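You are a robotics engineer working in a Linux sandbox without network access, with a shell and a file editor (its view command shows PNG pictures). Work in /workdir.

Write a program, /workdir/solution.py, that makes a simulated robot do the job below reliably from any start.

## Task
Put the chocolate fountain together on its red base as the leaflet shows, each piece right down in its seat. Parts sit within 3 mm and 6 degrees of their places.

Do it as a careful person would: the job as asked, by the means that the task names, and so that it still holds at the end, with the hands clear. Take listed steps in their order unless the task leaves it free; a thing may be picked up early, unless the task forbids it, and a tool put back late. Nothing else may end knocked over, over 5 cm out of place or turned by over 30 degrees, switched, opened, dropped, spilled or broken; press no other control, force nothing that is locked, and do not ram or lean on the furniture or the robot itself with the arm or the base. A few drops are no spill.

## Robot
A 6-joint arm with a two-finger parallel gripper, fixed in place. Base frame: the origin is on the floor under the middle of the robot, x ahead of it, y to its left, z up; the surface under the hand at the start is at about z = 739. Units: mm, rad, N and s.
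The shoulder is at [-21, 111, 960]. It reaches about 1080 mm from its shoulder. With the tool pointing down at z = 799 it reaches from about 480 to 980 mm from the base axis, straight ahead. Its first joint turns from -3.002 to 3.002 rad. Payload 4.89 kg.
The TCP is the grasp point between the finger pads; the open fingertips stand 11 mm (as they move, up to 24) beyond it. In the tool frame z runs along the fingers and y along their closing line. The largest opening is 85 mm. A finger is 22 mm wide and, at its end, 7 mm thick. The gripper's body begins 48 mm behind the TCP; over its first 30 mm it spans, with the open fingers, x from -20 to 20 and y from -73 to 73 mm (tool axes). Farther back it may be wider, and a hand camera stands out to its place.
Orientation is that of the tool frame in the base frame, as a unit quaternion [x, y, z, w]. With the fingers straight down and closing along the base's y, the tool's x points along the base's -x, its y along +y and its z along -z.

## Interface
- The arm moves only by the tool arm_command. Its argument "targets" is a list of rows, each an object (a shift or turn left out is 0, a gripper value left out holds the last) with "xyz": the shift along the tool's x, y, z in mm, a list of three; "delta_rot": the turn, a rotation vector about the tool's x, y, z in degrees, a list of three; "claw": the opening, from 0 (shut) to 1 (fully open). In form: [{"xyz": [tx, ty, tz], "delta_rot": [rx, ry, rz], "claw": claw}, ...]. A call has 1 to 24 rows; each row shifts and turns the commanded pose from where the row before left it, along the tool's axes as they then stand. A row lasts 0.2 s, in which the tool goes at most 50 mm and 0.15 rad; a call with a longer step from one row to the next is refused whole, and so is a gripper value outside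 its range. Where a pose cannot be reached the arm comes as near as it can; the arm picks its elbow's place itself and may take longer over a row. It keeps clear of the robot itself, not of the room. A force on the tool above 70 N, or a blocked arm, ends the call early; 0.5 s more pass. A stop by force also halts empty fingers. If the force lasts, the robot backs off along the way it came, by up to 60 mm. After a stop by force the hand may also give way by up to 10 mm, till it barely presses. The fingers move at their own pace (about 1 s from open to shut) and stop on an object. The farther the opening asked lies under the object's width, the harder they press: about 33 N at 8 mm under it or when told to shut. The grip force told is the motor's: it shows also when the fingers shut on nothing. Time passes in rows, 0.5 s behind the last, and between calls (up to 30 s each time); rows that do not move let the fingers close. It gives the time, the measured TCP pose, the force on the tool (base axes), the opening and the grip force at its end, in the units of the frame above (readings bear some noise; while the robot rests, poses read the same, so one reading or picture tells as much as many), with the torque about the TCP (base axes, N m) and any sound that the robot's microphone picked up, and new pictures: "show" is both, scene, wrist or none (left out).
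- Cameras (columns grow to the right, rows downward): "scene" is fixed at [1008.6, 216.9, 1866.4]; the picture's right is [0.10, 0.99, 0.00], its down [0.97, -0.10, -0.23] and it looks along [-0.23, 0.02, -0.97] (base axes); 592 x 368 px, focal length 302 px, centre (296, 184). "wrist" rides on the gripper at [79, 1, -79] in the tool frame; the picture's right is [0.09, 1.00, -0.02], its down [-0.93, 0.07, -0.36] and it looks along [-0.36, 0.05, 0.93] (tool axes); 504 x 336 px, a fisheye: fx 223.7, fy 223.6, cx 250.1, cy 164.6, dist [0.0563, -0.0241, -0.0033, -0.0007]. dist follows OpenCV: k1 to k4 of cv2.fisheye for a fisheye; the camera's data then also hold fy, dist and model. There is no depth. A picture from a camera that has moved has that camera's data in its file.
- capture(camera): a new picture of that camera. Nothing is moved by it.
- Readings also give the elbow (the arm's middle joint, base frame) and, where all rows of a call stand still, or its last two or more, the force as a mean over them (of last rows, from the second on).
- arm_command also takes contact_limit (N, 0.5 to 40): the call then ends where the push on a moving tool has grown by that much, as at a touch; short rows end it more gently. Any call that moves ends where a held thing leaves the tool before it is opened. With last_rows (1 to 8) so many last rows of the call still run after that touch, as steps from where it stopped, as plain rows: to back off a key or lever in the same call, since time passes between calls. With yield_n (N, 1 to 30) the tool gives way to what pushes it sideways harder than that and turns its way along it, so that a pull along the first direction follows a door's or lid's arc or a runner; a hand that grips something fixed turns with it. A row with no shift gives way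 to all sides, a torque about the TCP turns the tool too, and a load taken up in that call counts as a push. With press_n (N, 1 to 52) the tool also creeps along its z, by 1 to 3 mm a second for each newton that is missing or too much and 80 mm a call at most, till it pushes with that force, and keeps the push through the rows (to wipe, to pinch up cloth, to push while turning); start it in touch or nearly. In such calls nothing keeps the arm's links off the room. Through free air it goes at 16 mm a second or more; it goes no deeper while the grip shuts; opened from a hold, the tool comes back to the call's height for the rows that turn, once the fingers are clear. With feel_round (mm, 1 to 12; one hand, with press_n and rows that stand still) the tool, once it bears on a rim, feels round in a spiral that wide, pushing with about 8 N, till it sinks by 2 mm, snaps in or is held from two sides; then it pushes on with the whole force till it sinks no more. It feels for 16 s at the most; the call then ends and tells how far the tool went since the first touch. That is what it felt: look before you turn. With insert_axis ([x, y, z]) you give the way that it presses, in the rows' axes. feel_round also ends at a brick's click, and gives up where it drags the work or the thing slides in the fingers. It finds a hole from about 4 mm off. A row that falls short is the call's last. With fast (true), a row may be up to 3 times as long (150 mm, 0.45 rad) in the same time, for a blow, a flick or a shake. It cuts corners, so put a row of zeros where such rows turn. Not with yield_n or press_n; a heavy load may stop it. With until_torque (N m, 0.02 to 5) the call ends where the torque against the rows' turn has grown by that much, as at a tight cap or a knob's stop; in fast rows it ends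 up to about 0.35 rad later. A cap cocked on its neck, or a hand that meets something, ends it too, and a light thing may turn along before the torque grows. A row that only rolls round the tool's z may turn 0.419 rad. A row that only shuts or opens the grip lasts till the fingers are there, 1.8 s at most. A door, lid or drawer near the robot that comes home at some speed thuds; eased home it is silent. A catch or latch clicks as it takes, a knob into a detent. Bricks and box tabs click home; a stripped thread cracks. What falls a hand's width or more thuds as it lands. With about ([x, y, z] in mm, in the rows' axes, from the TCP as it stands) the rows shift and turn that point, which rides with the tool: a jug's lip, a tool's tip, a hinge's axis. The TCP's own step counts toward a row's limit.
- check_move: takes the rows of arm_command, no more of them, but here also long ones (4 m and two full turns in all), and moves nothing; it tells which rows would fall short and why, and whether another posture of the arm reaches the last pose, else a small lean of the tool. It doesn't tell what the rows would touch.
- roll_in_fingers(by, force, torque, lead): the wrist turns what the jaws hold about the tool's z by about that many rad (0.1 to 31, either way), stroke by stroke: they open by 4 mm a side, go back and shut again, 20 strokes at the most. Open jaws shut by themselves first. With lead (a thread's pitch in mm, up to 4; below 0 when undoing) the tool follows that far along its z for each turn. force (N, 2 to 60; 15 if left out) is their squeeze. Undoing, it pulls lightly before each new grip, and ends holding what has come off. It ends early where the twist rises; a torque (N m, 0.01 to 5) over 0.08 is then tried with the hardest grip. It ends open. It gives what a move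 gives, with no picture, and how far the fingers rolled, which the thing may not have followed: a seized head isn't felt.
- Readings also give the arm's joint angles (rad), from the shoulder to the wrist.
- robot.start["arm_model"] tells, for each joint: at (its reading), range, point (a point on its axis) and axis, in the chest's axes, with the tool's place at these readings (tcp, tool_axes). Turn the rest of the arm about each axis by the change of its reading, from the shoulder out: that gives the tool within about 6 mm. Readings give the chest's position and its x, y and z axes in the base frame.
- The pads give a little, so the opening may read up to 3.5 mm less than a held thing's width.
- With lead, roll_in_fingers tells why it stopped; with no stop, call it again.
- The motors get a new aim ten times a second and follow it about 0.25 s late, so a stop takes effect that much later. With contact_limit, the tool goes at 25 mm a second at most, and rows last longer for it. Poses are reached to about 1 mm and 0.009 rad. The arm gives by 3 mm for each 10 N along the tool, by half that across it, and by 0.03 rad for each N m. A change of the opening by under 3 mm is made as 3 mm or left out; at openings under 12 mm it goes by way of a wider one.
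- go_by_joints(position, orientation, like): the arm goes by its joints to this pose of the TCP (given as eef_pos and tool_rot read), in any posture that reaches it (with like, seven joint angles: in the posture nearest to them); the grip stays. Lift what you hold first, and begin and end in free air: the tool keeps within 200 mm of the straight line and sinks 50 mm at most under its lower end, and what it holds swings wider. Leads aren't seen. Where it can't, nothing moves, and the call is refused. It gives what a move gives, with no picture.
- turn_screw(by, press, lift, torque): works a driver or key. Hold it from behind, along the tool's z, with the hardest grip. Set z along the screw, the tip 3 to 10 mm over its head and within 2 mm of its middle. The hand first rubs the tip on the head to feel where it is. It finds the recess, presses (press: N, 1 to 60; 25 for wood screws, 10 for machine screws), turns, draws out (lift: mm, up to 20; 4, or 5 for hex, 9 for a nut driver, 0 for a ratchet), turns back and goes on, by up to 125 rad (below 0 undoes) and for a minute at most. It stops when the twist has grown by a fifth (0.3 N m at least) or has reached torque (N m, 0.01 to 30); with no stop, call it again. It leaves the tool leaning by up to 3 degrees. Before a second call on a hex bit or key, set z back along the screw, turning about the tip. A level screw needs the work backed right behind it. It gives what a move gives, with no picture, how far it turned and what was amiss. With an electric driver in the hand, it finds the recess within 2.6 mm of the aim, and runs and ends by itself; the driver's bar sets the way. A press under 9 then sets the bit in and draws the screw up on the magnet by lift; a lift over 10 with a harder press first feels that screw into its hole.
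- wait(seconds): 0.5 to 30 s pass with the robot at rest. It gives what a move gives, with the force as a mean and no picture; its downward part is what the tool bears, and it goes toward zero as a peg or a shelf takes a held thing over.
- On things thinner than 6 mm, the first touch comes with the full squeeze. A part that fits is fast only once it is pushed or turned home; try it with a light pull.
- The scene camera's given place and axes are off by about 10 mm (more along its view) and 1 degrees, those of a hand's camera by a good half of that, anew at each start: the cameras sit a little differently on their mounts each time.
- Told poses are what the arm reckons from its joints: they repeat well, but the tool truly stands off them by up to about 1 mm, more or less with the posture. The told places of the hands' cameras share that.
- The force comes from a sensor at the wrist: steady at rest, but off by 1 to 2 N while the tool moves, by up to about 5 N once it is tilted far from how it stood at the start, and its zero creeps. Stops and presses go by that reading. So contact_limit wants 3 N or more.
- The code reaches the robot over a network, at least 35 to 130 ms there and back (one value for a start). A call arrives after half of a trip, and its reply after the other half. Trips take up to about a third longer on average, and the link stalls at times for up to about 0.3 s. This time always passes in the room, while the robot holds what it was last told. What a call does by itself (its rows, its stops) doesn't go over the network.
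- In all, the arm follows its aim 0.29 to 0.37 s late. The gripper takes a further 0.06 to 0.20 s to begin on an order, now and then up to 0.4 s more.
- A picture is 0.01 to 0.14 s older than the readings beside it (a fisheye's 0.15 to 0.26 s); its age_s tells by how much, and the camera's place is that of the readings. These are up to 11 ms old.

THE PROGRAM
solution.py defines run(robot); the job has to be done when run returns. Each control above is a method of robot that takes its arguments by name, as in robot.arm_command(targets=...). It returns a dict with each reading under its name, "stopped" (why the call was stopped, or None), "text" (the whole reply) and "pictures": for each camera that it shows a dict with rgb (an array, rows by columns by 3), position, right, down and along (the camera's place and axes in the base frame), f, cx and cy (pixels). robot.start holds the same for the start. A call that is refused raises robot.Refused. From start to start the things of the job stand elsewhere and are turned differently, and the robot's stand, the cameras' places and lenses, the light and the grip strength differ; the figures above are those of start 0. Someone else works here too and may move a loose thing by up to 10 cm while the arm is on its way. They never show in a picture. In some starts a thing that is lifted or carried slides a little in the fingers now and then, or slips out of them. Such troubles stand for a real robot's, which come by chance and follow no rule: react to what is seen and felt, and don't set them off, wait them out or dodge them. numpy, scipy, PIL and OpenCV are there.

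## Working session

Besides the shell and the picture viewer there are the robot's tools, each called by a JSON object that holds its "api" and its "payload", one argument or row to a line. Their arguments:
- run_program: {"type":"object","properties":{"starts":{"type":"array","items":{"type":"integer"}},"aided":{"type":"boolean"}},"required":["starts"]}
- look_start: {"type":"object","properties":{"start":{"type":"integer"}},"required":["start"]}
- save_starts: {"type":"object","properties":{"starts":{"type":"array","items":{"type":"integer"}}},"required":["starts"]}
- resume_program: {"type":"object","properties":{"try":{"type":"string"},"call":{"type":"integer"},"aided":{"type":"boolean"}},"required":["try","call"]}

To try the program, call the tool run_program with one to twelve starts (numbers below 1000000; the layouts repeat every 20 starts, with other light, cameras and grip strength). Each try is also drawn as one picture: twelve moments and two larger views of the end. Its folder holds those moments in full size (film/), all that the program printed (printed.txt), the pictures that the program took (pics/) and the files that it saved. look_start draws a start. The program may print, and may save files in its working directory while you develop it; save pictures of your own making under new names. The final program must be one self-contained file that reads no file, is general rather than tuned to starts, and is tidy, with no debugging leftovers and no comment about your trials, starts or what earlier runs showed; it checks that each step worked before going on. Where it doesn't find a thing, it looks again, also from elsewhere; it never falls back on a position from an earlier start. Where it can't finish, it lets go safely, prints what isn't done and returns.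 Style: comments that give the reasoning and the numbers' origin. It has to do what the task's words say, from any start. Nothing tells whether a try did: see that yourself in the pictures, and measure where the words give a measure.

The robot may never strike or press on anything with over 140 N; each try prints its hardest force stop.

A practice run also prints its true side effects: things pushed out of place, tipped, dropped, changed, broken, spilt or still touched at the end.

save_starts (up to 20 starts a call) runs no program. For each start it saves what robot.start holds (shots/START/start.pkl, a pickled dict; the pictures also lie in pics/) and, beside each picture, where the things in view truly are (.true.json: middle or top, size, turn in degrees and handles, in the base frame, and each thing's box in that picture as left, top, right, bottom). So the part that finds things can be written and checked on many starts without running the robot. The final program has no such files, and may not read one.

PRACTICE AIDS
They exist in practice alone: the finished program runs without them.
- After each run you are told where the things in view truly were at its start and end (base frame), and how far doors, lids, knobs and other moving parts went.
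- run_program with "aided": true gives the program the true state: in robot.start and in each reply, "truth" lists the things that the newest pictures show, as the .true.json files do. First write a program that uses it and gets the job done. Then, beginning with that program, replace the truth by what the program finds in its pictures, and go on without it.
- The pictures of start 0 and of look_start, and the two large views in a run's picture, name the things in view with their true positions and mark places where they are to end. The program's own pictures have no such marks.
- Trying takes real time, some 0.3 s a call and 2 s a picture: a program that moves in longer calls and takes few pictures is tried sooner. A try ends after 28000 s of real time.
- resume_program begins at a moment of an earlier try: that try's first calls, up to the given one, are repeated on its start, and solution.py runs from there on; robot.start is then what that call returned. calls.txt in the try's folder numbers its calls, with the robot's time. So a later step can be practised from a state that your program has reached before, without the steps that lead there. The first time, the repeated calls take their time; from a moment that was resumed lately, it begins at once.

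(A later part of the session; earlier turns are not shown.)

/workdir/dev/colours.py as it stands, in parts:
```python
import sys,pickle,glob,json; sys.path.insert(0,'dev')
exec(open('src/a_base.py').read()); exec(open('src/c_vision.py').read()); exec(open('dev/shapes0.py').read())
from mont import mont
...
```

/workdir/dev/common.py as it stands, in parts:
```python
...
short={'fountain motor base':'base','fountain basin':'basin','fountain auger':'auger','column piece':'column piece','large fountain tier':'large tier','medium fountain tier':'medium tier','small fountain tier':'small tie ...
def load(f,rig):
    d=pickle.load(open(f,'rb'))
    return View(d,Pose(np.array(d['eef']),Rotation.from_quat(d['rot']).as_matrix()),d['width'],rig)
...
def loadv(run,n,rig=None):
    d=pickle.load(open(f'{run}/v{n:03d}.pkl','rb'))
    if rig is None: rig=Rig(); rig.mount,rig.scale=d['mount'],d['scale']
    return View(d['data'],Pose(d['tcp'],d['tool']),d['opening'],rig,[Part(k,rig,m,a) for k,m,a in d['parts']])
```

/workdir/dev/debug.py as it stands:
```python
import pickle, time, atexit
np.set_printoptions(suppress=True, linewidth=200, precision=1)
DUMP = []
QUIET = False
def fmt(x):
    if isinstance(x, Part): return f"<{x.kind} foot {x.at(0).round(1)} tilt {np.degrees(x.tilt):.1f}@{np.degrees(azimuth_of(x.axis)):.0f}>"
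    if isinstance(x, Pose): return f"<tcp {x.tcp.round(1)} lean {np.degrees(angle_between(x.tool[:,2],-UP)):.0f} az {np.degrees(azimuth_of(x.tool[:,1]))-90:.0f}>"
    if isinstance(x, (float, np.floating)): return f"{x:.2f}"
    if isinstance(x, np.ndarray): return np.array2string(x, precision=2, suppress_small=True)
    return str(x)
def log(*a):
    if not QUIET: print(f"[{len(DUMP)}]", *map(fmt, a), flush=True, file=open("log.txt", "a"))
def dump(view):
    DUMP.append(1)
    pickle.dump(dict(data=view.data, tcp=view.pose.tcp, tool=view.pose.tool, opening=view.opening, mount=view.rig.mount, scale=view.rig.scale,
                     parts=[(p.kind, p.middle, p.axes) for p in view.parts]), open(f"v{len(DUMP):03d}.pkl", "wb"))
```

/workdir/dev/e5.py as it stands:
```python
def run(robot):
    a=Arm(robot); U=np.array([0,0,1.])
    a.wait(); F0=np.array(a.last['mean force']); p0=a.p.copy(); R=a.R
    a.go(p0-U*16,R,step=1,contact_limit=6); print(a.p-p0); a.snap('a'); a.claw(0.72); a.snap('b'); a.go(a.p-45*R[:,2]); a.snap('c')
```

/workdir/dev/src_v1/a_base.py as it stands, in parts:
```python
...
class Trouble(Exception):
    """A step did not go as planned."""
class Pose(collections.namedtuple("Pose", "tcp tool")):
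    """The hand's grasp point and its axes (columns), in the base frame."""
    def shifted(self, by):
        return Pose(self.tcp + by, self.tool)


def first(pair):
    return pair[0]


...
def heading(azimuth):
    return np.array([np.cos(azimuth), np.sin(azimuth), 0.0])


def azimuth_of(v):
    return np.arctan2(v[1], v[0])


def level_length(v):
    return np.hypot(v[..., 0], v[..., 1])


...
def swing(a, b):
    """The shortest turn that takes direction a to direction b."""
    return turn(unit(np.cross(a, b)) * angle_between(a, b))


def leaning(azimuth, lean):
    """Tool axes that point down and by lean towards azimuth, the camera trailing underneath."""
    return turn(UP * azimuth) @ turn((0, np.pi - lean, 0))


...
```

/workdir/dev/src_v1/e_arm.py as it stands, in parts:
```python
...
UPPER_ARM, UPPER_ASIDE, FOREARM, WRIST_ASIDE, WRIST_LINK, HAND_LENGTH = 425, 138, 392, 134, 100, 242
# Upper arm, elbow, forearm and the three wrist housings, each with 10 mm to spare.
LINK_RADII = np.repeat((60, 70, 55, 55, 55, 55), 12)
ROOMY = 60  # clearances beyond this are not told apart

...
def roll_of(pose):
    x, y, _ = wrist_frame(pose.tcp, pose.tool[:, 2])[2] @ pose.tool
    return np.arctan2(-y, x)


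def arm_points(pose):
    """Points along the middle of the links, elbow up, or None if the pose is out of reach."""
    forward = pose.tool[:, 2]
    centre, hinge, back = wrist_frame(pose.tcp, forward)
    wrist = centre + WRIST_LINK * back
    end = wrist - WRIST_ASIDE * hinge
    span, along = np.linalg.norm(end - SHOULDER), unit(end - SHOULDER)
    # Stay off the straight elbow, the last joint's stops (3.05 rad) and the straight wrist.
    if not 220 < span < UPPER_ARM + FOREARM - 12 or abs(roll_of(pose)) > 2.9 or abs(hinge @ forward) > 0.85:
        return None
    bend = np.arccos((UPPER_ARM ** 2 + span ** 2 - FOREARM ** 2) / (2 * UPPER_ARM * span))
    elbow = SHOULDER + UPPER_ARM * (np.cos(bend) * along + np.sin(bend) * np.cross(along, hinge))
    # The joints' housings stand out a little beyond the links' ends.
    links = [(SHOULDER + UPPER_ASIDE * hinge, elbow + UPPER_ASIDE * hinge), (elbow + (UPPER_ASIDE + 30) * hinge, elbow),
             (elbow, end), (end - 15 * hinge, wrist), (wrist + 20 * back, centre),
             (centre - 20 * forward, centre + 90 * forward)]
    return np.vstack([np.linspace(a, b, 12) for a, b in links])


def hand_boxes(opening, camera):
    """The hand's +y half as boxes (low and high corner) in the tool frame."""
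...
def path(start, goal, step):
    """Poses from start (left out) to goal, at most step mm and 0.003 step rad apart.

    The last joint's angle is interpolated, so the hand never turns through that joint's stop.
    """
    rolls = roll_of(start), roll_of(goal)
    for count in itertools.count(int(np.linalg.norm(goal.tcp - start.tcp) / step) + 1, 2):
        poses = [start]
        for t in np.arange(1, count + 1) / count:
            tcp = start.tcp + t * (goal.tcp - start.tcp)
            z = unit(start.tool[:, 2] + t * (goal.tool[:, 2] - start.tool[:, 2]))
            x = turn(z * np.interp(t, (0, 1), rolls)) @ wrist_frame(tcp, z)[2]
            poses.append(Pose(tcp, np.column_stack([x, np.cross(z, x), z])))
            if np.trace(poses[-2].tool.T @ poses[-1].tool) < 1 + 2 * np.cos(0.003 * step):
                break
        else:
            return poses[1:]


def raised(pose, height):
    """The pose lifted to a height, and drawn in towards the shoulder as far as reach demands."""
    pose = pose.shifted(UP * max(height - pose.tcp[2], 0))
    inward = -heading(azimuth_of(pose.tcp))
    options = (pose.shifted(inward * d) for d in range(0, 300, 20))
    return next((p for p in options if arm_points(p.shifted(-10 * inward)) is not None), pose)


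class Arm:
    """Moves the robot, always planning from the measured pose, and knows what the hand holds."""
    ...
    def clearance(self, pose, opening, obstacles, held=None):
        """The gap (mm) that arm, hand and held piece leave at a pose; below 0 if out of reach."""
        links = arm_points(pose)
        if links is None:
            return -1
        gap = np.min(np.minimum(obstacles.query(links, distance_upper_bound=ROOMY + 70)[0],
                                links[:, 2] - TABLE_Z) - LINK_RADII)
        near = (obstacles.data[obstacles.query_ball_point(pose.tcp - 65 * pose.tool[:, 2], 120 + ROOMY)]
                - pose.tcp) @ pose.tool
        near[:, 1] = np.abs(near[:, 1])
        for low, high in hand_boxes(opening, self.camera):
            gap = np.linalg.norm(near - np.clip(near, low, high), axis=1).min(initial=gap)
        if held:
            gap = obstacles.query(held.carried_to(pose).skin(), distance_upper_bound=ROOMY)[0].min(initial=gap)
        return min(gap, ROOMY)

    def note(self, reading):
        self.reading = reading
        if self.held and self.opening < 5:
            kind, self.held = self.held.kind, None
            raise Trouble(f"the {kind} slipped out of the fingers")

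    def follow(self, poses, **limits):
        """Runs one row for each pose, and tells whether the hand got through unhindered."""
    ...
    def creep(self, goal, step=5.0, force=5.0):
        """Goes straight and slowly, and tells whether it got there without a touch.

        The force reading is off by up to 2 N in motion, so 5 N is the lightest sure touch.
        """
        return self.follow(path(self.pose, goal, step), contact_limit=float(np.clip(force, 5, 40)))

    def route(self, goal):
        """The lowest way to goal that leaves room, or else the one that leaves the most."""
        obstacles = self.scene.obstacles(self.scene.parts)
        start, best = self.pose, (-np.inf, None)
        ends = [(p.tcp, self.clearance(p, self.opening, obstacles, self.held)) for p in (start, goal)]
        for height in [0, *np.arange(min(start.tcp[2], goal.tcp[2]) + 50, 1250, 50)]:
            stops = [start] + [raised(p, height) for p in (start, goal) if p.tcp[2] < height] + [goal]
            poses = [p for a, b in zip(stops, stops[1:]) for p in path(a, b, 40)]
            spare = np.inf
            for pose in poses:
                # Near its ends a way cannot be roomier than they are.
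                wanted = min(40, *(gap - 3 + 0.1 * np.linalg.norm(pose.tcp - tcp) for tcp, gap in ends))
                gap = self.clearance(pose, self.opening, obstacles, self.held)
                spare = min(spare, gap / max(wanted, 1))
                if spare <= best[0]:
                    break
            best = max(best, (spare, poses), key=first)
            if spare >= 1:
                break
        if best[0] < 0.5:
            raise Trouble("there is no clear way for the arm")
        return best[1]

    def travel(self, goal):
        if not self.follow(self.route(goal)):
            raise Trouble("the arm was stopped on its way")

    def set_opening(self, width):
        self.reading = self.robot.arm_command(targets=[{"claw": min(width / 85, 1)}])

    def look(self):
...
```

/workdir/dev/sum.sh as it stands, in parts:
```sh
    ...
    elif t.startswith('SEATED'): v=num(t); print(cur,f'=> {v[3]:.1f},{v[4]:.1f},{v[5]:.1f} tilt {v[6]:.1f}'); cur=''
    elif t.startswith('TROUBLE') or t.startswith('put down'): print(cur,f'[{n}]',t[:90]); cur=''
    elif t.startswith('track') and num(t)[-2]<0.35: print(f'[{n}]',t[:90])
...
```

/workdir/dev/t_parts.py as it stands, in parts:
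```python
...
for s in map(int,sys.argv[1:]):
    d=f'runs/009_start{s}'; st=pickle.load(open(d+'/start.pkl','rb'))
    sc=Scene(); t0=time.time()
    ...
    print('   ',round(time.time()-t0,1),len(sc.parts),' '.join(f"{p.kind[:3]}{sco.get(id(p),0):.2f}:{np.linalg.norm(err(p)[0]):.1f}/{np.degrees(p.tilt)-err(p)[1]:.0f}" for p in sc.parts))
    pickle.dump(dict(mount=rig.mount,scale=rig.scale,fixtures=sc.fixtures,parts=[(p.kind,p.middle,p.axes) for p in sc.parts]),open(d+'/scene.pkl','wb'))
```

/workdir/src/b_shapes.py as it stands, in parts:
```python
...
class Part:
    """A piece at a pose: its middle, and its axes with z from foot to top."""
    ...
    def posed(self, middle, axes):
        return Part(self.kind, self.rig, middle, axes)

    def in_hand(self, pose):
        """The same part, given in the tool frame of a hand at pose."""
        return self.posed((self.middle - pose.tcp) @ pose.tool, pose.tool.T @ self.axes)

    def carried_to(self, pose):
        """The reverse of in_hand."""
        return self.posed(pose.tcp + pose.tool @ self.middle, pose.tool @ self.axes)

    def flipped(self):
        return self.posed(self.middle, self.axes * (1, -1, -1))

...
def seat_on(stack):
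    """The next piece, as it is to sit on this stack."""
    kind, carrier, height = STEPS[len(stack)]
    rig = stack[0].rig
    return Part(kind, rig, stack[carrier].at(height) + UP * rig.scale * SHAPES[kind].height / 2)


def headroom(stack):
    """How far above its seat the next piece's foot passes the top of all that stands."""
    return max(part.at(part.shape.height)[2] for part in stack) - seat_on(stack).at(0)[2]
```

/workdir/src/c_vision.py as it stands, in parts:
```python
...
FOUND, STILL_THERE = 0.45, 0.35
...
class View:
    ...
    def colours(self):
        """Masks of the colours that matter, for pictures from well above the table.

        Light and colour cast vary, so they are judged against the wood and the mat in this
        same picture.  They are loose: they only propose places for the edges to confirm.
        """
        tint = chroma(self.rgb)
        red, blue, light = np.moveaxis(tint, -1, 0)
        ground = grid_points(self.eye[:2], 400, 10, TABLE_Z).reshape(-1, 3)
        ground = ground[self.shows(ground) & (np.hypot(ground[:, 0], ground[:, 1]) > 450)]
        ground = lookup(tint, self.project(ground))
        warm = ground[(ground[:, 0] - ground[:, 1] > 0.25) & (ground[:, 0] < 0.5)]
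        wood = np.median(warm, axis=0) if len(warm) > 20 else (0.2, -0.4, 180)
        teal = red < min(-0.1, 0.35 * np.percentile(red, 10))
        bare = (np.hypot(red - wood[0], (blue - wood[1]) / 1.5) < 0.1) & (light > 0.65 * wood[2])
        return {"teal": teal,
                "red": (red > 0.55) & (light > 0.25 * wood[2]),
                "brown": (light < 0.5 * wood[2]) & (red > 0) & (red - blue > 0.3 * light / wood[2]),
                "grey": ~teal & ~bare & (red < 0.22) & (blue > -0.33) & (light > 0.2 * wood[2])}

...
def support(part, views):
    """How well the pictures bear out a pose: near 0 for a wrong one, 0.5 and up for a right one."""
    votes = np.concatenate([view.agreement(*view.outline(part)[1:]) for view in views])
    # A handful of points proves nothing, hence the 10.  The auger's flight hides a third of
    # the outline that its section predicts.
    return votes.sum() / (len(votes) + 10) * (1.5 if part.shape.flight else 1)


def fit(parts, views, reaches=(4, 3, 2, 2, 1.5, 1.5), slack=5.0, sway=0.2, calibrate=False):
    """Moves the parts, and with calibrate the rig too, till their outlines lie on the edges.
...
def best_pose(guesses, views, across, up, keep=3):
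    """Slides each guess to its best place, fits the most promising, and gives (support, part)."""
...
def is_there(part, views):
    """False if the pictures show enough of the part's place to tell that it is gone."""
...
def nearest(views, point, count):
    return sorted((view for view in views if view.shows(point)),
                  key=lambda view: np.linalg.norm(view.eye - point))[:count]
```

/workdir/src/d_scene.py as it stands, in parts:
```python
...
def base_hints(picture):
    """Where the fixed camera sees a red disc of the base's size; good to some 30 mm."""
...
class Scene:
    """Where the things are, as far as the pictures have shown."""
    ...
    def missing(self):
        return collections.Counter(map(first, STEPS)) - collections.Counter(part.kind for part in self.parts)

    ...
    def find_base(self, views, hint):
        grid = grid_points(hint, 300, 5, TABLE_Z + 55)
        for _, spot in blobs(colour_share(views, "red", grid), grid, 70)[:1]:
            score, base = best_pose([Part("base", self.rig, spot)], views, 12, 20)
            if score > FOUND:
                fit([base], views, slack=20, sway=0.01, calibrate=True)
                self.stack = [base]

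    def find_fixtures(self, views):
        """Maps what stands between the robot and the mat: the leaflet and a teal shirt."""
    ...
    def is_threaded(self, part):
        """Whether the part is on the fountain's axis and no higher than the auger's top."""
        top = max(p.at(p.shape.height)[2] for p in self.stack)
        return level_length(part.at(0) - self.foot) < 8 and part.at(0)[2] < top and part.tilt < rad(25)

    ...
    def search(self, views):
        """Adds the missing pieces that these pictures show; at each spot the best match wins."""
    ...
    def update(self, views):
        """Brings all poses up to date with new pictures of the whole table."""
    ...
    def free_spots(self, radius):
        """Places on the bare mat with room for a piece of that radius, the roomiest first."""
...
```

```bash
cd /workdir && python3 - <<'E'
p='src/c_vision.py'; s=open(p).read()
s=s.replace('''hides a third of
    # the outline that its section predicts.''','''hides part of
    # the outline that its section predicts.''').replace("(1.5 if part.shape.flight","(1.25 if part.shape.flight")
open(p,'w').write(s)

p='src/e_arm.py'; s=open(p).read()
s=s.replace('''# Upper arm, elbow, forearm and the three wrist housings, each with 10 mm to spare.
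LINK_RADII = np.repeat((60, 70, 55, 55, 55, 55), 12)
''','''# Upper arm, elbow, forearm and the three wrist housings, rounded up.
LINK_RADII = np.repeat((62, 64, 58, 55, 55, 55), 20)
''').replace("np.linspace(a, b, 12)","np.linspace(a, b, 20)")
s=s.replace("    for count in itertools.count(int(np.linalg.norm(goal.tcp - start.tcp) / step) + 1, 2):","    for count in range(int(np.linalg.norm(goal.tcp - start.tcp) / step) + 1, 400, 2):")
s=s.replace('''            return poses[1:]
''','''            return poses[1:]
    raise Trouble("the wrist cannot make that turn")
''')
s=s.replace('''        links = arm_points(pose)
        if links is None:
            return -1
''','''        links, boxes = arm_points(pose), hand_boxes(opening, self.camera)
        # Only the fingers may come down to the mat.
        lowest = pose.tcp[2] + (boxes[2:] * pose.tool[2])[..., ::2].min(1).sum(1).min()
        if links is None or (self.scene.stack and lowest < self.scene.foot[2] + 5):
            return -1
''').replace("for low, high in hand_boxes(opening, self.camera):","for low, high in boxes:")
s=s.replace('''        if self.held and self.opening < 5:
''','''        # Over the fountain, fingers that have lost a piece close on the 18 mm of the auger.
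        if self.held and self.opening < (5 if self.held.shape.flight else 24):
''')
s=s.replace('''        """The lowest way to goal that leaves room, or else the one that leaves the most."""''','''        """The corners of the lowest way to goal that leaves room, or else of the roomiest."""''')
s=s.replace('''            poses = [p for a, b in zip(stops, stops[1:]) for p in path(a, b, 40)]
            spare = np.inf
            for pose in poses:''','''            spare = np.inf
            for pose in (p for a, b in zip(stops, stops[1:]) for p in path(a, b, 25)):''').replace("best = max(best, (spare, poses), key=first)","best = max(best, (spare, stops), key=first)")
s=s.replace('''        if not self.follow(self.route(goal)):
''','''        stops, step = self.route(goal), 15 if self.held else 40  # pieces are carried gently
        if not self.follow([p for a, b in zip(stops, stops[1:]) for p in path(a, b, step)]):
''')
s=s.replace('''        self.reading = reading
''','''        self.reading = reading
        if reading.get("sound"): log("  sound", reading["sound"])  #DBG
''').replace('''            raise Trouble(f"the {kind} slipped''','''            log("  SLIP at", self.pose, self.opening, reading["stopped"])  #DBG
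            raise Trouble(f"the {kind} slipped''')
open(p,'w').write(s)
E
cat > src/f_plan.py <<'E'
# -------------------------------------------------------------------------------- planning

# For each piece: the width that the pads close on, how far down its profile the fingertips
# may reach, and the leans to try, best first.  The auger stands up to 126 mm above the grip,
# and passes the hand's connector once the hand leans by 42 degrees; the camera then also sees
# piece and seat from the side.  Over 25 degrees it would come down on the basin's rim.
LEANS = (42, 34, 26, 13, 0)
Grip = collections.namedtuple("Grip", "width lowest leans")
GRIPS = {
    "basin": Grip(38.2, 8.0, (25, 13, 0)),
    "auger": Grip(18.0, 100.0, LEANS + (55, 68)),
    "column piece": Grip(36.2, 13.5, LEANS + (52, 62)),
    "large tier": Grip(36.4, 22.0, LEANS),
    "medium tier": Grip(36.4, 22.0, LEANS),
    "small tier": Grip(36.4, 22.0, LEANS),
    "crown": Grip(50.4, 12.0, LEANS + (52, 62)),
}
GRIP_DEPTH, PAD = 12.0, 11.0  # a piece is held this far beyond the TCP, and this far from the pads' edges
TIGHT = 5.0  # the least gap that a planned grip may leave
LIFT = 70.0  # clears the other loose pieces, and lets the camera see a whole one


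def open_width(part):
    """10 mm of air on either side; more for the auger, which falls over at a touch."""
    return max(GRIPS[part.kind].width * part.rig.scale, 36) + 20


def gripping(part, point, tool):
    """The pose with the pads at that point, or as much higher as keeps their corners off the ground."""
    corner = PAD * (abs(tool[2, 0]) + abs(tool[2, 2]))
    room = GRIPS[part.kind].width / 2 - 2 if part.tilt > rad(45) else np.inf
    return Pose(point + UP * max(corner - room, 0) - GRIP_DEPTH * tool[:, 2], tool)


def firm_grips(part):
    """Poses that hold a piece across its hub, so that it can be seated, as (demerit, pose)."""
    grip = GRIPS[part.kind]
    for (demerit, lean), turned in itertools.product(enumerate(rad(grip.leans)), rad(range(0, 360, 15))):
        tool = swing(UP, part.axis) @ leaning(azimuth_of(part.axis) + turned, lean)
        if abs(tool[2, 1]) < 0.2:  # the fingers have to close level
            yield demerit, gripping(part, part.at(grip.lowest) + part.axis * PAD * (np.cos(lean) + np.sin(lean)), tool)


def makeshift_grips(part):
    """Poses that hold a piece well enough to move it or turn it over, as (demerit, pose)."""
    if part.tilt < rad(45):
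        for demerit, pose in firm_grips(part):
            yield demerit, pose
            # With just the pads' corners on it the arm is less stretched, and its elbow higher.
            yield demerit + 8, pose.shifted(7 * UP - 11 * heading(azimuth_of(pose.tool[:, 2])))
        return
    overturned = part.tilt > rad(135)
    # An overturned piece is held from 11 mm up, which is over the crown's flare.
    point = part.at(part.shape.height - 11) + UP * PAD * np.sqrt(2) if overturned else part.middle
    for (demerit, lean), turned in itertools.product(enumerate((42, 30, -48) if overturned else (0, 20, -25, 35, -48)),
                                                     rad(range(0, 360, 15 if overturned else 90))):
        yield demerit, gripping(part, point, leaning(azimuth_of(part.axis) + turned, rad(lean)))


def carrying(held, foot, tool):
    """The pose nearest to these tool axes that holds the piece upright with its foot there."""
    tool = swing(tool @ held.axis, UP) @ tool
    return Pose(foot - tool @ held.at(0), tool)


def hover_height(stack):
    """Well over the auger, and high enough for the camera to see the seat under a tier's rim."""
    return max(headroom(stack) + 40, 100)


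class Planner:
    """Chooses hand poses by the room they leave."""

    def __init__(self, arm, scene):
        self.arm, self.scene = arm, scene

    def rank(self, options, part, obstacles, lift):
        """The poses that keep clear of the obstacles, also while lifted, roomy and untwisted first."""
        rated = []
        for demerit, pose in options:
            gap = ROOMY
            for height in np.linspace(0, lift, int(lift / 40) + 2):
                if gap >= TIGHT:
                    gap = min(gap, self.arm.clearance(pose.shifted(UP * height), open_width(part), obstacles))
            if gap >= TIGHT:
                rated.append((min(gap, 30) - 3 * abs(roll_of(pose)) - 4 * demerit, pose))
        return [pose for _, pose in sorted(rated, key=first, reverse=True)]

    def seating(self, held, stack, loose):
        """The best pose in which the held piece sits on the stack, or None."""
        foot = seat_on(stack).at(0)
        options = [(abs(a), carrying(held, foot, leaning(azimuth_of(foot) + a, 0)))
                   for a in rad([0, -20, 20, -45, 45, -70, 70, -100, 100])]
        ranked = self.rank(options, held, self.scene.obstacles(stack + loose), hover_height(stack))
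        return ranked[0] if ranked and held.axis[2] < -0.2 else None

    def fetching(self, part, stack, loose):
        """The best grip on a loose piece with which it can also be seated, or None."""
        others = [p for p in loose if p is not part]
        tried = set()
        for pose in self.rank(firm_grips(part), part, self.scene.obstacles(stack + others), LIFT):
            held = part.in_hand(pose)
            lean = round(held.axis[2], 2)
            if lean not in tried and self.seating(held, stack, others):
                return pose
            tried.add(lean)
        return None

    def choices(self, stack, loose):
        """The loose pieces that would do for the next step, the easiest first."""
        choices = [p for p in loose if p.kind == STEPS[len(stack)][0]]
        return ([p for p in choices if self.scene.is_threaded(p)]
                or sorted(choices, key=lambda p: (p.tilt > rad(45), level_length(p.middle))))

    def next_piece(self, stack, loose):
        """A piece for the next step and its grip, or None if none can be fetched."""
        grips = ((part, self.fetching(part, stack, loose)) for part in self.choices(stack, loose))
        return next((pair for pair in grips if pair[1]), None)

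    def stranded(self):
        """Plays the remaining steps through; gives the first pieces that cannot be fetched
        at their turn, and the stack as it will then stand."""
        stack, loose = list(self.scene.stack), list(self.scene.loose)
        while len(stack) < len(STEPS):
            fetch = self.next_piece(stack, loose)
            if not fetch:
                return self.choices(stack, loose), stack
            loose.remove(fetch[0])
            stack.append(seat_on(stack))
        return [], stack

    def resting(self, held, loose, later_stack):
        """A pose that sets the held piece on the mat, upright or else on its side, where it can
        be fetched for later_stack; or None."""
        plumb, obstacles = leaning(0, 0), self.scene.obstacles(self.scene.stack + loose)
        endwise = abs(held.axis[1]) > 0.5
        for axis in [plumb @ held.axis * (1, 1, 0)] if endwise else (UP, heading(0), heading(np.pi)):
            tools = [turn(UP * a) @ swing(plumb @ held.axis, axis) @ plumb for a in rad(range(0, 360, 30))]
            depth, reach = (held.shape.depth(rise) * held.rig.scale for rise in (axis[2], 1 - axis[2]))
            for spot in self.scene.free_spots(reach)[:10]:
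                options = [(0, Pose(spot + UP * depth - tool @ held.middle, tool)) for tool in tools]
                for pose in self.rank(options, held, obstacles, LIFT):
                    if self.fetching(held.carried_to(pose), later_stack, loose):
                        return pose
        return None

    def shifting(self):
        """A stranded piece, a grip with which it can be moved to a better place, and the stack
        that it is meant for; or None."""
        scene, (parts, later_stack) = self.scene, self.stranded()
        for part in parts:
            others = [p for p in scene.loose if p is not part]
            for grip in self.rank(makeshift_grips(part), part, scene.obstacles(scene.stack + others), LIFT)[:6]:
                if not scene.is_threaded(part) and self.resting(part.in_hand(grip), others, later_stack):
                    return part, grip, later_stack
        return None


E
cat > src/g_job.py <<'E'
# --------------------------------------------------------------------------------- the job

HIGH = TABLE_Z + 350  # the fingertips are then 60 mm over the leaflet, the tallest thing about
ATTEMPTS = 14  # how often the work is taken up again after a trouble

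# Sideways corrections for a piece that stops short.  A spigot finds its socket from 1.5 mm off
# (0.7 mm of play and a chamfer), so these two rings cover errors of up to 4 mm.
NUDGES = [np.zeros(3)] + [r * heading(a) for r, count in ((1.5, 6), (3.0, 9))
                          for a in np.linspace(0, 2 * np.pi, count, endpoint=False)]


def is_seated(part, stack):
    """Whether the part sits on the stack within the task's 3 mm and 6 degrees."""
    return np.linalg.norm(part.middle - seat_on(stack).middle) < 3 and part.tilt < rad(6)


def track(part, view):
    """Refines a resting part's pose with one more picture; False if that shows it gone."""
    if not is_there(part, [view]):
        return False
    part.views = nearest(part.views + [view], part.middle, 7) or [view]
    _, now = best_pose([part], part.views, 4, 4)
    part.middle, part.axes = now.middle, now.axes
    return True


class Job:
    def __init__(self, robot):
        self.robot, self.scene = robot, Scene()
        self.arm = Arm(robot, self.scene)
        self.plan = Planner(self.arm, self.scene)
        self.sweeps = 0
        self.calibrated = False
        self.close_ups = []  # pictures that contradicted the scene, kept for the next search
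        self.taken_from = None  # the pose in which the held piece was gripped

    # ---- looking round

    def look_from_above(self, azimuth, radius):
        # The camera is tilted 25 degrees towards the fingers; leaning back makes up for half of that.
        self.arm.travel(raised(Pose(heading(azimuth) * radius, leaning(azimuth, rad(-14))), HIGH))
        if self.arm.opening < 50:
            self.arm.set_opening(85)
        return self.arm.look()

    def sweep(self, towards):
        """Five pictures along the mat, from other places each time."""
        radius, shift = ((730, 0), (770, 7), (670, -7))[self.sweeps % 3]
        self.sweeps += 1
        side = 1 if azimuth_of(self.arm.pose.tcp) > azimuth_of(towards) else -1
        self.scene.overview = [self.look_from_above(azimuth_of(towards) + rad(side * a + shift), radius)
                               for a in (28, 14, 0, -14, -28)]
        return list(self.scene.overview)

    def circle(self, height):
        """Pictures from all round the base, with the hand turned every way."""
        views, foot = [], self.scene.foot
        for turned, lean, back, aside in ((70, 35, 90, 30), (100, 0, -20, 40), (0, 0, 20, -70),
                                          (0, 40, 100, 0), (-50, 35, 80, 0), (-100, 0, -20, -40)):
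            azimuth = azimuth_of(foot) + rad(turned)
            pose = raised(Pose(foot + turn(UP * azimuth) @ (-back, aside, height), leaning(azimuth, rad(lean))), 0)
            if self.arm.clearance(pose, self.arm.opening, self.scene.obstacles(self.scene.parts)) > 40:
                self.arm.travel(pose)
                views.append(self.arm.look())
        return views

    def get_bearings(self):
        """Finds the base, the fixtures and the pieces, and calibrates the hand's camera on them."""
        arm, scene = self.arm, self.scene
        arm.travel(raised(arm.pose, HIGH))
        for hint in base_hints(self.robot.capture(camera="scene")["pictures"]["scene"]):
            scene.find_base(self.sweep(hint), hint)
            if scene.stack:
                break
        else:
            self.look_from_above(-np.copysign(rad(40), arm.pose.tcp[1]), 500)  # the arm may have hidden it
            raise Trouble("the red base is not to be seen")
        scene.find_fixtures(scene.overview)
        # Turning the hand tells the camera's mounting error from the base's own position.
        # 250 mm up, the hand is well over the standing auger.
        views = scene.overview + self.circle(250)
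        fit(scene.stack, views, (12, 12, 10, 8, 6, 4, 3, 2, 2, 1.5, 1.5), slack=20, sway=0.01, calibrate=True)
        scene.stack[0].views = list(views)
        scene.find_fixtures(scene.overview)
        scene.search(views)
        fit(scene.parts, views, (2, 1.5, 1.5), calibrate=True)
        self.calibrated = True
        log("rig", scene.rig.mount * [1e3, 1e3, 1e3, 1, 1, 1], f"{scene.rig.scale:.4f}")  #DBG
        for p in scene.parts: log(" ", p, support(p, views))  #DBG
        pickle.dump(dict(mount=scene.rig.mount, scale=scene.rig.scale, fixtures=scene.fixtures, parts=[(p.kind, p.middle, p.axes) for p in scene.parts]), open("scene.pkl", "wb")); pickle.dump(self.robot.start, open("start.pkl", "wb"))  #DBG
        if scene.missing():
            self.take_stock()

    def take_stock(self):
        """Looks over the whole table again, and from more places if a piece is missing."""
        scene = self.scene
        views, self.close_ups = self.close_ups + self.sweep(scene.foot), []
        scene.update(views)
        if scene.missing():
            scene.search(views + self.circle(320) + self.sweep(scene.foot))  # the fountain is up to 270 mm tall
        for p in scene.loose: log("  stock", p)  #DBG

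    # ---- handling

    def watch_held(self):
        """Takes a picture and finds in it how the held piece now lies in the fingers."""
        view = self.arm.look()
        pose, held = view.pose, self.arm.held
        # One picture tells depth and tilt poorly, so the piece is first taken not to have moved.
        part = held.carried_to(pose)
        fit([part], [view], slack=0.2, sway=0.003)
        score = support(part, [view])
        if score < 0.7:
            # Between flat pads it can only slide along them and turn about their normal.
            pivot = UP * GRIP_DEPTH
            guesses = [held.posed(pivot + (x, 0, z) + t @ (held.middle - pivot), t @ held.axes).carried_to(pose)
                       for t in (turn((0, a, 0)) for a in rad(range(-21, 22, 7)))
                       for x in (-7, 0, 7) for z in (-6, 0, 6, 12)]
            slid = best_pose([best_pose(guesses, [view], 3, 3, keep=5)[1]], [view], 3, 3)
            if slid[0] > max(score + 0.1, STILL_THERE):
                score, part = slid
        log("  held", score, "d", part.in_hand(pose).at(0) - held.at(0), "rot", np.degrees(np.cross(held.axis, part.in_hand(pose).axis)), part, "w", self.arm.opening, "F", self.arm.reading.get("mean force"))  #DBG
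        if score < 0.25:
            raise Trouble(f"the {held.kind} has turned in the fingers")
        self.arm.held = part.in_hand(pose)
        return view

    def pick_up(self, part, grip):
        arm, scene = self.arm, self.scene
        held = part.in_hand(grip)
        log("pick", part, grip, "gap", arm.clearance(grip, open_width(part), scene.obstacles([p for p in scene.parts if p is not part])))  #DBG
        arm.set_opening(open_width(part))
        arm.travel(grip.shifted(UP * (hover_height(scene.stack) if scene.is_threaded(part) else LIFT)))
        for height in (25, 0, None):
            view = arm.look()
            # From afar a column looks much the same either way up.
            if not track(part, view) or best_pose([part.flipped()], part.views, 3, 3)[0] > support(part, part.views):
                scene.loose.remove(part)
                self.close_ups = [view]
                raise Trouble(f"the {part.kind} does not lie as it was seen before")
            log("  seen", part, support(part, [view]))  #DBG
            if height is not None:
                tool = swing(grip.tool @ held.axis, part.axis) @ grip.tool
                goal = Pose(part.middle - tool @ held.middle + UP * height, tool)
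                if not arm.creep(goal) and np.linalg.norm(arm.pose.tcp - goal.tcp) > 3:
                    raise Trouble(f"the hand touched something on its way to the {part.kind}")
        scene.loose.remove(part)
        arm.held, self.taken_from = part.in_hand(arm.pose), arm.pose
        arm.set_opening(0)
        self.watch_held()
        if not scene.is_threaded(part):
            if not arm.creep(arm.pose.shifted(UP * LIFT), force=15):
                raise Trouble(f"the {part.kind} is caught on something")
            self.watch_held()

    def let_go(self):
        """Opens the fingers and backs out; gives the piece as two pictures then show it, or None."""
        arm = self.arm
        part, arm.held = arm.held.carried_to(arm.pose), None
        arm.set_opening(open_width(part))
        views = [arm.look()]
        self.back_out()
        views.append(arm.look())
        score, found = best_pose([part], views, 4, 4)
        log("  released", part, "->", score, found)  #DBG
        found.views = views
        return found if score > STILL_THERE else None

    def back_out(self):
        """Draws the open fingers 45 mm away, along themselves or upwards, whichever has more room."""
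        arm, obstacles = self.arm, self.scene.obstacles(self.scene.parts)
        arm.creep(max((arm.pose.shifted(45 * way) for way in (-arm.pose.tool[:, 2], UP)),
                      key=lambda pose: min(arm.clearance(pose, arm.opening, obstacles), 10)))

    def lower(self, foot, top):
        """Lowers the held piece until its foot bears on the seat, over which the auger stands by top."""
        arm, kind = self.arm, self.arm.held.kind
        weight = arm.push
        fit_length = 15 if kind == "auger" else 9  # of the motor's shaft, or of a spigot

        def over(point, height):
            return carrying(arm.held, point + UP * height, arm.pose.tool)

        def left():
            return arm.held.carried_to(arm.pose).at(0)[2] - foot[2]

        # Each stage mends the aim while it goes down, as that is when the arm is most exact.
        stages = ([top + 20, top + 5] if top > 30 else []) + [fit_length + 22, fit_length + 5, -5]
        for height in [h for h in stages if h < left()]:
            # A column may fit the auger snugly, and then takes a firm push all the way.  A socket
            # is first felt for lightly: pressed on a rim, a piece would turn in the fingers.
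            light = 25 if height > 0 else max(arm.push - weight, 0) + 6
            tries = [(nudge, light) for nudge in NUDGES[:7]] + [(nudge, light + 20) for nudge in NUDGES]
            for count, (nudge, force) in enumerate(tries):
                if count:
                    arm.follow([arm.pose.shifted(UP * 3)])
                    arm.creep(over(foot + nudge, left() + 1), force=25)
                arrived = arm.creep(over(foot + nudge, height), 4.0 if height > 0 else 1.2, force + weight - arm.push)
                log(" stage", height, "nudge", nudge, force, "arrived", arrived, "off", arm.held.carried_to(arm.pose).at(0) - foot, "push", arm.push - weight)  #DBG
                if not arrived and 1.5 < left() < fit_length - 2.5:  # it has entered, but sits tight
                    arm.creep(arm.pose.shifted(UP * -(left() + 12)), 1.2, force + 20)
                    log(" firm", left())  #DBG
                self.watch_held()
                if height < 0 and abs(left()) < 2.5:
                    return
                if arrived and height > 0:
                    foot = foot + nudge
                    break
            else:
                break
        raise Trouble(f"the {kind} does not go into its seat")

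    def put_on(self):
        arm, scene, stack = self.arm, self.scene, self.scene.stack
        if not scene.is_threaded(arm.held.carried_to(arm.pose)):
            pose = self.plan.seating(arm.held, stack, scene.loose)
            if pose:
                arm.travel(pose.shifted(UP * hover_height(stack)))
                if not track(stack[STEPS[len(stack)][1]], self.watch_held()):
                    raise Trouble("the fountain is no longer where it was")
            if not pose or not self.plan.seating(arm.held, stack, scene.loose):
                raise Trouble(f"the {arm.held.kind} cannot be seated as it is held")
        self.lower(seat_on(stack).at(0), headroom(stack))
        kind, part = arm.held.kind, self.let_go()
        if part: log("SEATED?", part.kind, part.at(0) - seat_on(stack).at(0), part.middle - seat_on(stack).middle, np.degrees(part.tilt), "t", arm.reading["time"])  #DBG
        if not part or not is_seated(part, stack):
            scene.loose.append(part or seat_on(stack))
            raise Trouble(f"the {kind} is not right down in its seat")
        stack.append(part)

    def put_down(self, later_stack):
        """Sets the held piece down in a better place, or else back where it came from."""
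        arm = self.arm
        pose = self.plan.resting(arm.held, self.scene.loose, later_stack) or self.taken_from
        log("put down", pose, arm.held.carried_to(pose))  #DBG
        arm.travel(pose.shifted(UP * LIFT))
        self.watch_held()
        if arm.creep(pose.shifted(UP * 15)):
            arm.creep(pose.shifted(UP * -10), step=1.2)
        expected = arm.held.carried_to(arm.pose)
        self.scene.loose.append(self.let_go() or expected)

    def next_step(self):
        """Seats the next piece, or moves one that is out of the hand's way to where it is not."""
        scene, plan = self.scene, self.plan
        kind = STEPS[len(scene.stack)][0]
        for part in plan.choices(scene.stack, scene.loose)[:1]:
            view = self.look_from_above(azimuth_of(part.middle), np.clip(level_length(part.middle), 600, 770))
            if not all(is_there(p, [view]) for p in scene.loose if level_length(p.middle - view.eye) < 450):
                self.take_stock()
        if not plan.choices(scene.stack, scene.loose):
            raise Trouble(f"the {kind} is not to be seen")
        fetch = plan.next_piece(scene.stack, scene.loose)
        # Once the auger stands it bars the way to the far side, so that is cleared beforehand.
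        shift = plan.shifting() if kind == "auger" or not fetch else None
        if shift:
            part, grip, later_stack = shift
            self.pick_up(part, grip)
            self.put_down(later_stack)
        elif fetch:
            self.pick_up(*fetch)
            self.put_on()
        else:
            raise Trouble(f"the hand cannot get at the {kind}")

    def withdraw(self):
        """Gets the hand empty and clear after a trouble."""
        arm, scene = self.arm, self.scene
        part = arm.held and arm.held.carried_to(arm.pose)
        if not part:
            if arm.opening > 5:
                arm.set_opening(max(arm.opening, 50))
            self.back_out()
        elif len(scene.stack) > 2 and scene.is_threaded(part):
            scene.loose.append(self.let_go() or part)  # lifted, it might pull the auger out
        else:
            arm.creep(arm.pose.shifted(UP * 30), force=15)
            self.put_down(scene.stack)

    def work(self):
        """Does what is left of the job, from whatever state an earlier attempt has left."""
        if self.calibrated:
            self.withdraw()
            self.take_stock()
        else:
            self.get_bearings()
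        for _ in range(2 * len(STEPS)):  # a bound on moving pieces about
            self.next_step()
            if len(self.scene.stack) == len(STEPS):
                self.take_stock()
            if len(self.scene.stack) == len(STEPS):
                return
        raise Trouble("moving the pieces about does not help")

    def give_up(self):
        """Leaves nothing in the hand and the hand clear."""
        arm = self.arm
        try:
            self.withdraw()
        except Trouble:
            held, arm.held = arm.held, None
            if held:
                arm.creep(arm.pose.shifted(UP * (TABLE_Z - arm.pose.tcp[2])))
                arm.set_opening(open_width(held))
            arm.creep(arm.pose.shifted(UP * LIFT))


def run(robot):
    job = Job(robot)
    for _ in range(ATTEMPTS):
        try:
            job.work()
            print("The fountain is put together; each piece was felt and seen to sit in its seat.")
            return
        except (Trouble, robot.Refused) as trouble:
            print(f"Trouble: {trouble}.")
            log("TROUBLE", trouble)  #DBG
            TROUBLES.append(str(trouble))  #DBG
            if TROUBLES.count(str(trouble)) > 2: break  #DBG
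    job.give_up()
    print("Not put on:", ", ".join(kind for kind, _, _ in STEPS[max(len(job.scene.stack), 1):]))
E
sed -i 's/^DUMP = \[\]/DUMP = []; TROUBLES = []/' dev/debug.py
sed -i 's/        self.reading = self.robot.arm_command(targets=\[{"claw": min(width \/ 85, 1)}\])/        self.note(self.robot.arm_command(targets=[{"claw": min(width \/ 85, 1)}]))/' src/e_arm.py; grep -n claw src/e_arm.py
cat > dev/t_plan.py <<'E'
exec(open('dev/common.py').read())
class Fake:
    def __init__(s,st): s.start=st
def setpose(arm,p,op): arm.reading=dict(eef_pos=p.tcp,tool_rot=Rotation.from_matrix(p.tool).as_quat(),grip_width=op)
def load_scene(d):
    D=pickle.load(open(d+'/scene.pkl','rb')); sc=Scene(); sc.rig.mount,sc.rig.scale=D['mount'],D['scale']; sc.fixtures=D['fixtures']
    P=[Part(k,sc.rig,m,a) for k,m,a in D['parts']]
    sc.stack,sc.loose=P[:1],P[1:]
    sc.overview=[load(f'{d}/cap_s{k}.pkl',sc.rig) for k in range(3)] if os.path.exists(d+'/cap_s0.pkl') else [loadv(d,k,sc.rig) for k in range(1,6)]
    sc.find_fixtures(sc.overview)
    return sc
for d in sys.argv[1:]:
    sc=load_scene(d); arm=Arm(Fake(pickle.load(open(d+'/start.pkl','rb'))),sc); pl=Planner(arm,sc); out=[]; t0=time.time()
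    while len(sc.stack)<10:
        kind=STEPS[len(sc.stack)][0]
        f=pl.next_piece(sc.stack,sc.loose); sh=pl.shifting() if kind=='auger' or not f else None
        if sh:
            p,g,ls=sh; sc.loose.remove(p); q=pl.resting(p.in_hand(g),sc.loose,ls); c=arm.clearance(g,open_width(p),sc.obstacles(sc.parts)); sc.loose.append(p.in_hand(g).carried_to(q)); out.append(f"SHIFT {fmt(p)} {fmt(g)} c{c:.0f} {fmt(sc.loose[-1])}"); continue
        if not f: out.append(kind+' NONE'); break
        part,g=f; sc.loose.remove(part)
        ob=sc.obstacles(sc.parts); held=part.in_hand(g); s=pl.seating(held,sc.stack,sc.loose)
        rel=lambda g:(np.degrees(azimuth_of(g.tool[:,1])-azimuth_of(g.tcp))-90+180)%360-180
        txt=f"{kind[:3]} r{level_length(part.middle):.0f} {np.degrees(np.arccos(-held.axis[2])):.0f} c{arm.clearance(g,open_width(part),ob):.0f}>{arm.clearance(s,open_width(part),ob):.0f}"
        try:
            az=azimuth_of(part.middle); top=raised(Pose(heading(az)*np.clip(level_length(part.middle),600,770),leaning(az,rad(-14))),HIGH)
            arm.held=None; sc.loose.append(part); arm.route(top); setpose(arm,top,56); r=arm.route(g.shifted(UP*70)); sc.loose.remove(part)
            setpose(arm,g.shifted(UP*70),36); arm.held=held; h=s.shifted(UP*hover_height(sc.stack)); r=arm.route(h); txt+=f"n{len(r)}"
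        except Trouble as e:
            txt+=' NOROUTE'
            if part in sc.loose: sc.loose.remove(part)
        setpose(arm,s.shifted(-45*s.tool[:,2]),56)
        out.append(txt)
        sc.stack.append(seat_on(sc.stack))
    print(d[-2:],round(time.time()-t0),' | '.join(out))
E
(python3 dev/t_plan.py runs/009_start2[0-6] > /tmp/o1 2>&1 & python3 dev/t_plan.py runs/009_start2[7-9] runs/014* > /tmp/o2 2>&1; wait); cat /tmp/o1 /tmp/o2
```

```text
183:        self.note(self.robot.arm_command(targets=[{"claw": min(width / 85, 1)}]))
20 4 bas r692 25 c31>11n2 | aug r627 42 c40>60n3 | col r737 42 c34>12n4 | lar r738 42 c32>13n4 | col r829 42 c49>12n3 | med r993 34 c12>13n4 | col r988 42 c43>12n3 | sma r666 42 c31>13n3 | cro r824 42 c49>20n3
21 4 bas r696 25 c35>12n3 | aug r593 42 c60>60n3 | col r730 42 c32>12n4 | lar r732 42 c33>13n4 | col r800 42 c33>12n3 | med r894 42 c29>13 NOROUTE | col r995 34 c33>13n3 | sma r589 42 c31>13n3 | cro r846 42 c36>20n2
22 3 bas r766 25 c31>11n2 | aug r649 42 c60>60n3 | col r772 42 c29>12n3 | lar r750 42 c60>13n4 | col r916 42 c30>12n4 | med r927 42 c33>13n3 | col r1056 42 c21>12n3 | sma r648 42 c32>13n3 | cro r897 42 c32>19n3
23 3 bas r750 25 c39>11n2 | aug r658 42 c34>60n3 | col r802 42 c37>12n4 | lar r792 42 c60>13n4 | col r940 42 c36>12n3 | med r930 42 c35>13n3 | col r949 42 c33>12n3 | sma r663 42 c27>13n3 | cro r970 42 c60>19n2
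24 5 bas r684 25 c28>11n3 | SHIFT <column piece foot [862.4 263.3 759.7] tilt 91.7@71> <tcp [869.1 282.5 771.1] lean 0 az -19> c59 <column piece foot [770.2 153.2 770.4] tilt 90.0@90> | aug r541 42 c30>60n4 | col r723 42 c43>12n4 | lar r638 42 c59>13n4 | col r829 42 c60>12n4 | med r844 42 c35>13n3 | col r790 42 c60>12n3 | sma r581 0 c30>13n3 | cro r907 42 c60>20n2
25 4 bas r776 25 c37>11n2 | aug r624 42 c29>51n4 | col r800 42 c25>12n4 | lar r779 42 c54>13n3 | col r894 42 c43>12n3 | med r955 42 c48>13n4 | col r915 42 c32>12n3 | sma r692 42 c36>13n3 | cro r967 42 c60>20n2
26 3 bas r716 25 c33>11n2 | aug r620 42 c31>60n3 | col r772 42 c39>12n4 | lar r732 42 c45>13n4 | col r946 42 c39>12n3 | med r917 42 c29>13n4 | col r972 42 c40>12n3 | sma r631 42 c40>13n3 | cro r875 42 c37>19n3
27 3 bas r676 25 c37>12n2 | aug r555 42 c52>60n3 | col r784 42 c43>12n4 | lar r664 42 c54>13n4 | col r846 42 c31>12n4 | med r878 42 c34>13n4 | col r939 42 c48>12n3 | sma r580 42 c36>13n3 | cro r883 42 c60>20n3
28 5 bas r655 25 c60>12n4 | SHIFT <column piece foot [878.4 478.9 748.9] tilt 90.6@3> <tcp [893.  479.8 758.5] lean 35 az 3> c23 <column piece foot [575.4 294.5 763.4] tilt 90.0@-90> | aug r577 42 c32>60n4 | col r693 42 c20>12n4 | lar r753 42 c42>13n3 | col r860 42 c42>13n4 | med r838 42 c30>13n4 | col r637 62 c8>12n4 | sma r591 42 c60>13n3 | cro r779 42 c39>21n3
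29 4 bas r678 25 c38>12n3 | aug r574 42 c46>60n4 | col r704 42 c42>12n4 | lar r739 42 c34>13n3 | col r832 42 c33>13n4 | med r901 42 c33>13n4 | col r911 42 c41>13n3 | sma r592 42 c31>13n3 | cro r849 42 c60>20n2
10 4 bas r694 25 c46>12n3 | aug r575 42 c33>60n4 | col r796 42 c24>12n3 | lar r708 42 c59>13n3 | col r836 42 c39>12n3 | med r826 42 c36>13n4 | col r871 42 c32>12n3 | sma r669 42 c35>13n3 | cro r874 42 c60>20n2
11 5 bas r788 25 c43>12n2 | SHIFT <column piece foot [1019.4  310.8  738.2] tilt 3.4@50> <tcp [1005.2  301.9  783.8] lean 39 az 35> c15 <column piece foot [888.6 277.  749.7] tilt 0.0@90> | aug r682 42 c39>60n3 | col r927 42 c12>12n3 | lar r795 42 c47>13n3 | col r880 42 c34>12n3 | med r979 42 c35>13n4 | col r931 42 c34>12n3 | sma r714 42 c33>13n3 | cro r1005 42 c45>20n2
12 4 bas r632 25 c49>12n4 | aug r609 42 c49>60n3 | col r736 42 c16>11n4 | lar r765 42 c46>13n4 | col r760 42 c51>12n4 | med r927 42 c50>13n4 | col r1037 42 c19>12n3 | sma r651 42 c38>13n3 | cro r856 42 c60>20n2
13 3 bas r690 25 c38>11n2 | aug r579 42 c35>60n3 | col r723 42 c53>11n4 | lar r781 42 c40>13n4 | col r835 34 c28>9n4 | med r793 42 c38>13n4 | col r902 42 c50>12n3 | small tier NONE
```

```bash
cd /workdir && python3 - <<'E'
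p='src/f_plan.py'; s=open(p).read()
s=s.replace("def rank(self, options, part, obstacles, lift):","def rank(self, options, part, obstacles, lift, least=TIGHT):").replace("if gap >= TIGHT:","if gap >= least:")
s=s.replace("def fetching(self, part, stack, loose):","def fetching(self, part, stack, loose, least=TIGHT):").replace("self.scene.obstacles(stack + others), LIFT):\n            held","self.scene.obstacles(stack + others), LIFT, least):\n            held")
s=s.replace("later_stack, loose):\n                        return pose","later_stack, loose, least=20):\n                        return pose")
open(p,'w').write(s)
E
cat > dev/t1.py <<'E'
import sys; sys.argv=['']
exec(open('dev/t_plan.py').read())
d='runs/009_start21'
sc=load_scene(d); arm=Arm(Fake(pickle.load(open(d+'/start.pkl','rb'))),sc); pl=Planner(arm,sc)
while len(sc.stack)<6:
    part,g=pl.next_piece(sc.stack,sc.loose); sc.loose.remove(part); sc.stack.append(seat_on(sc.stack))
part,g=pl.next_piece(sc.stack,sc.loose); print(fmt(part),fmt(g),fmt(sc.stack[0]))
az=azimuth_of(part.middle); top=raised(Pose(heading(az)*770,leaning(az,rad(-14))),HIGH)
goal=g.shifted(UP*70); ob=sc.obstacles(sc.parts)
for h in (0,1000,1100,1200):
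    stops=[top]+[raised(p,h) for p in (top,goal) if p.tcp[2]<h]+[goal]
    print(h,[fmt(s) for s in stops],[round(arm.clearance(p,56,ob)) for a,b in zip(stops,stops[1:]) for p in path(a,b,25)])
sc.loose.remove(part); held=part.in_hand(g); s=pl.seating(held,sc.stack,sc.loose).shifted(UP*hover_height(sc.stack)); ob=sc.obstacles(sc.parts)
for h in (0,1000,1050,1100,1200):
    stops=[goal]+[raised(p,h) for p in (goal,s) if p.tcp[2]<h]+[s]
    print(h,[fmt(s) for s in stops],[round(arm.clearance(p,36,ob,held)) for a,b in zip(stops,stops[1:]) for p in path(a,b,25)])
E
python3 dev/t1.py
```

```text
<medium tier foot [831.6 328.5 755.4] tilt 0.1@12> <tcp [830.  336.3 802.5] lean 42 az -78> <base foot [754.  208.3 756.3] tilt 0.3@-35>
0 ['<tcp [ 716.2  282.9 1089. ] lean 14 az 22>', '<tcp [830.  336.3 872.5] lean 42 az -78>'] [60, 60, 60, 60, 57, 53, 50, 47, 46, 46, 47, 49, 49, 51, 53, 56, 56, 56, 57, 60, 54, 46, 38, 31, 26, 22, 19]
1000 ['<tcp [ 716.2  282.9 1089. ] lean 14 az 22>', '<tcp [ 792.9  321.3 1000. ] lean 42 az -78>', '<tcp [830.  336.3 872.5] lean 42 az -78>'] [60, 60, 60, 60, 60, 60, 60, 60, 60, 60, 60, 60, 60, 60, 60, 60, 60, 60, 60, 60, 60, 60, 60, 60, 60, 60, 60, 60, 60, 60, 45, 30, 19]
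1100 ['<tcp [ 716.2  282.9 1089. ] lean 14 az 22>', '<tcp [ 716.2  282.9 1100. ] lean 14 az 22>', '<tcp [ 774.4  313.8 1100. ] lean 42 az -78>', '<tcp [830.  336.3 872.5] lean 42 az -78>'] [60, 60, 60, 60, 60, 60, 60, 60, 60, 60, 60, 60, 60, 60, 60, 60, 60, 60, 60, 60, 60, 60, 60, 60, 60, 60, 60, 60, 60, 60, 60, 60, 60, 60, 60, 48, 32, 19]
1200 ['<tcp [ 716.2  282.9 1089. ] lean 14 az 22>', '<tcp [ 660.4  260.8 1200. ] lean 14 az 22>', '<tcp [ 718.8  291.3 1200. ] lean 42 az -78>', '<tcp [830.  336.3 872.5] lean 42 az -78>'] [60, 60, 60, 60, 60, 60, 60, 60, 60, 60, 60, 60, 60, 60, 60, 60, 60, 60, 60, 60, 60, 60, 60, 60, 60, 60, 60, 60, 60, 60, 60, 60, 60, 60, 60, 60, 60, 60, 60, 60, 60, 60, 60, 60, 48, 31, 19]
0 ['<tcp [830.  336.3 872.5] lean 42 az -78>', '<tcp [ 746.5  206.  1079.7] lean 42 az 15>'] [5, 1, 1, 2, 7, 9, 12, 17, 22, 20, 14, 9, 5, 10, 3, 2, 1, 2, 2, 2, 10, 20, 29, 39, 49]
1000 ['<tcp [830.  336.3 872.5] lean 42 az -78>', '<tcp [ 792.9  321.3 1000. ] lean 42 az -78>', '<tcp [ 746.5  206.  1079.7] lean 42 az 15>'] [2, 15, 32, 47, 49, 52, 50, 47, 43, 38, 34, 30, 26, 23, 19, 17, 14, 10, 7, 3, 2, 3, 8, 12, 17, 21, 26, 31, 35, 40, 44, 49]
1050 ['<tcp [830.  336.3 872.5] lean 42 az -78>', '<tcp [ 792.9  321.3 1050. ] lean 42 az -78>', '<tcp [ 746.5  206.  1079.7] lean 42 az 15>'] [2, 17, 37, 52, 56, 60, 59, 59, 55, 52, 48, 44, 40, 37, 34, 30, 27, 25, 22, 21, 20, 20, 21, 22, 24, 27, 29, 32, 35, 38, 41, 43, 46, 49]
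1100 ['<tcp [830.  336.3 872.5] lean 42 az -78>', '<tcp [ 774.4  313.8 1100. ] lean 42 az -78>', '<tcp [ 746.5  206.  1100. ] lean 42 az 15>', '<tcp [ 746.5  206.  1079.7] lean 42 az 15>'] [3, 18, 37, 53, 53, 57, 55, 55, 60, 60, 60, 60, 60, 60, 60, 60, 60, 58, 57, 55, 54, 53, 53, 53, 52, 53, 53, 54, 55, 56, 58, 60, 60, 60, 60, 60, 60, 49]
1200 ['<tcp [830.  336.3 872.5] lean 42 az -78>', '<tcp [ 718.8  291.3 1200. ] lean 42 az -78>', '<tcp [ 746.5  206.  1200. ] lean 42 az 15>', '<tcp [ 746.5  206.  1079.7] lean 42 az 15>'] [2, 20, 34, 48, 45, 46, 46, 46, 57, 60, 60, 60, 60, 60, 60, 60, 60, 60, 60, 60, 60, 60, 60, 60, 60, 60, 60, 60, 60, 60, 60, 60, 60, 60, 60, 60, 60, 60, 60, 60, 60, 60, 60, 60, 49]
```

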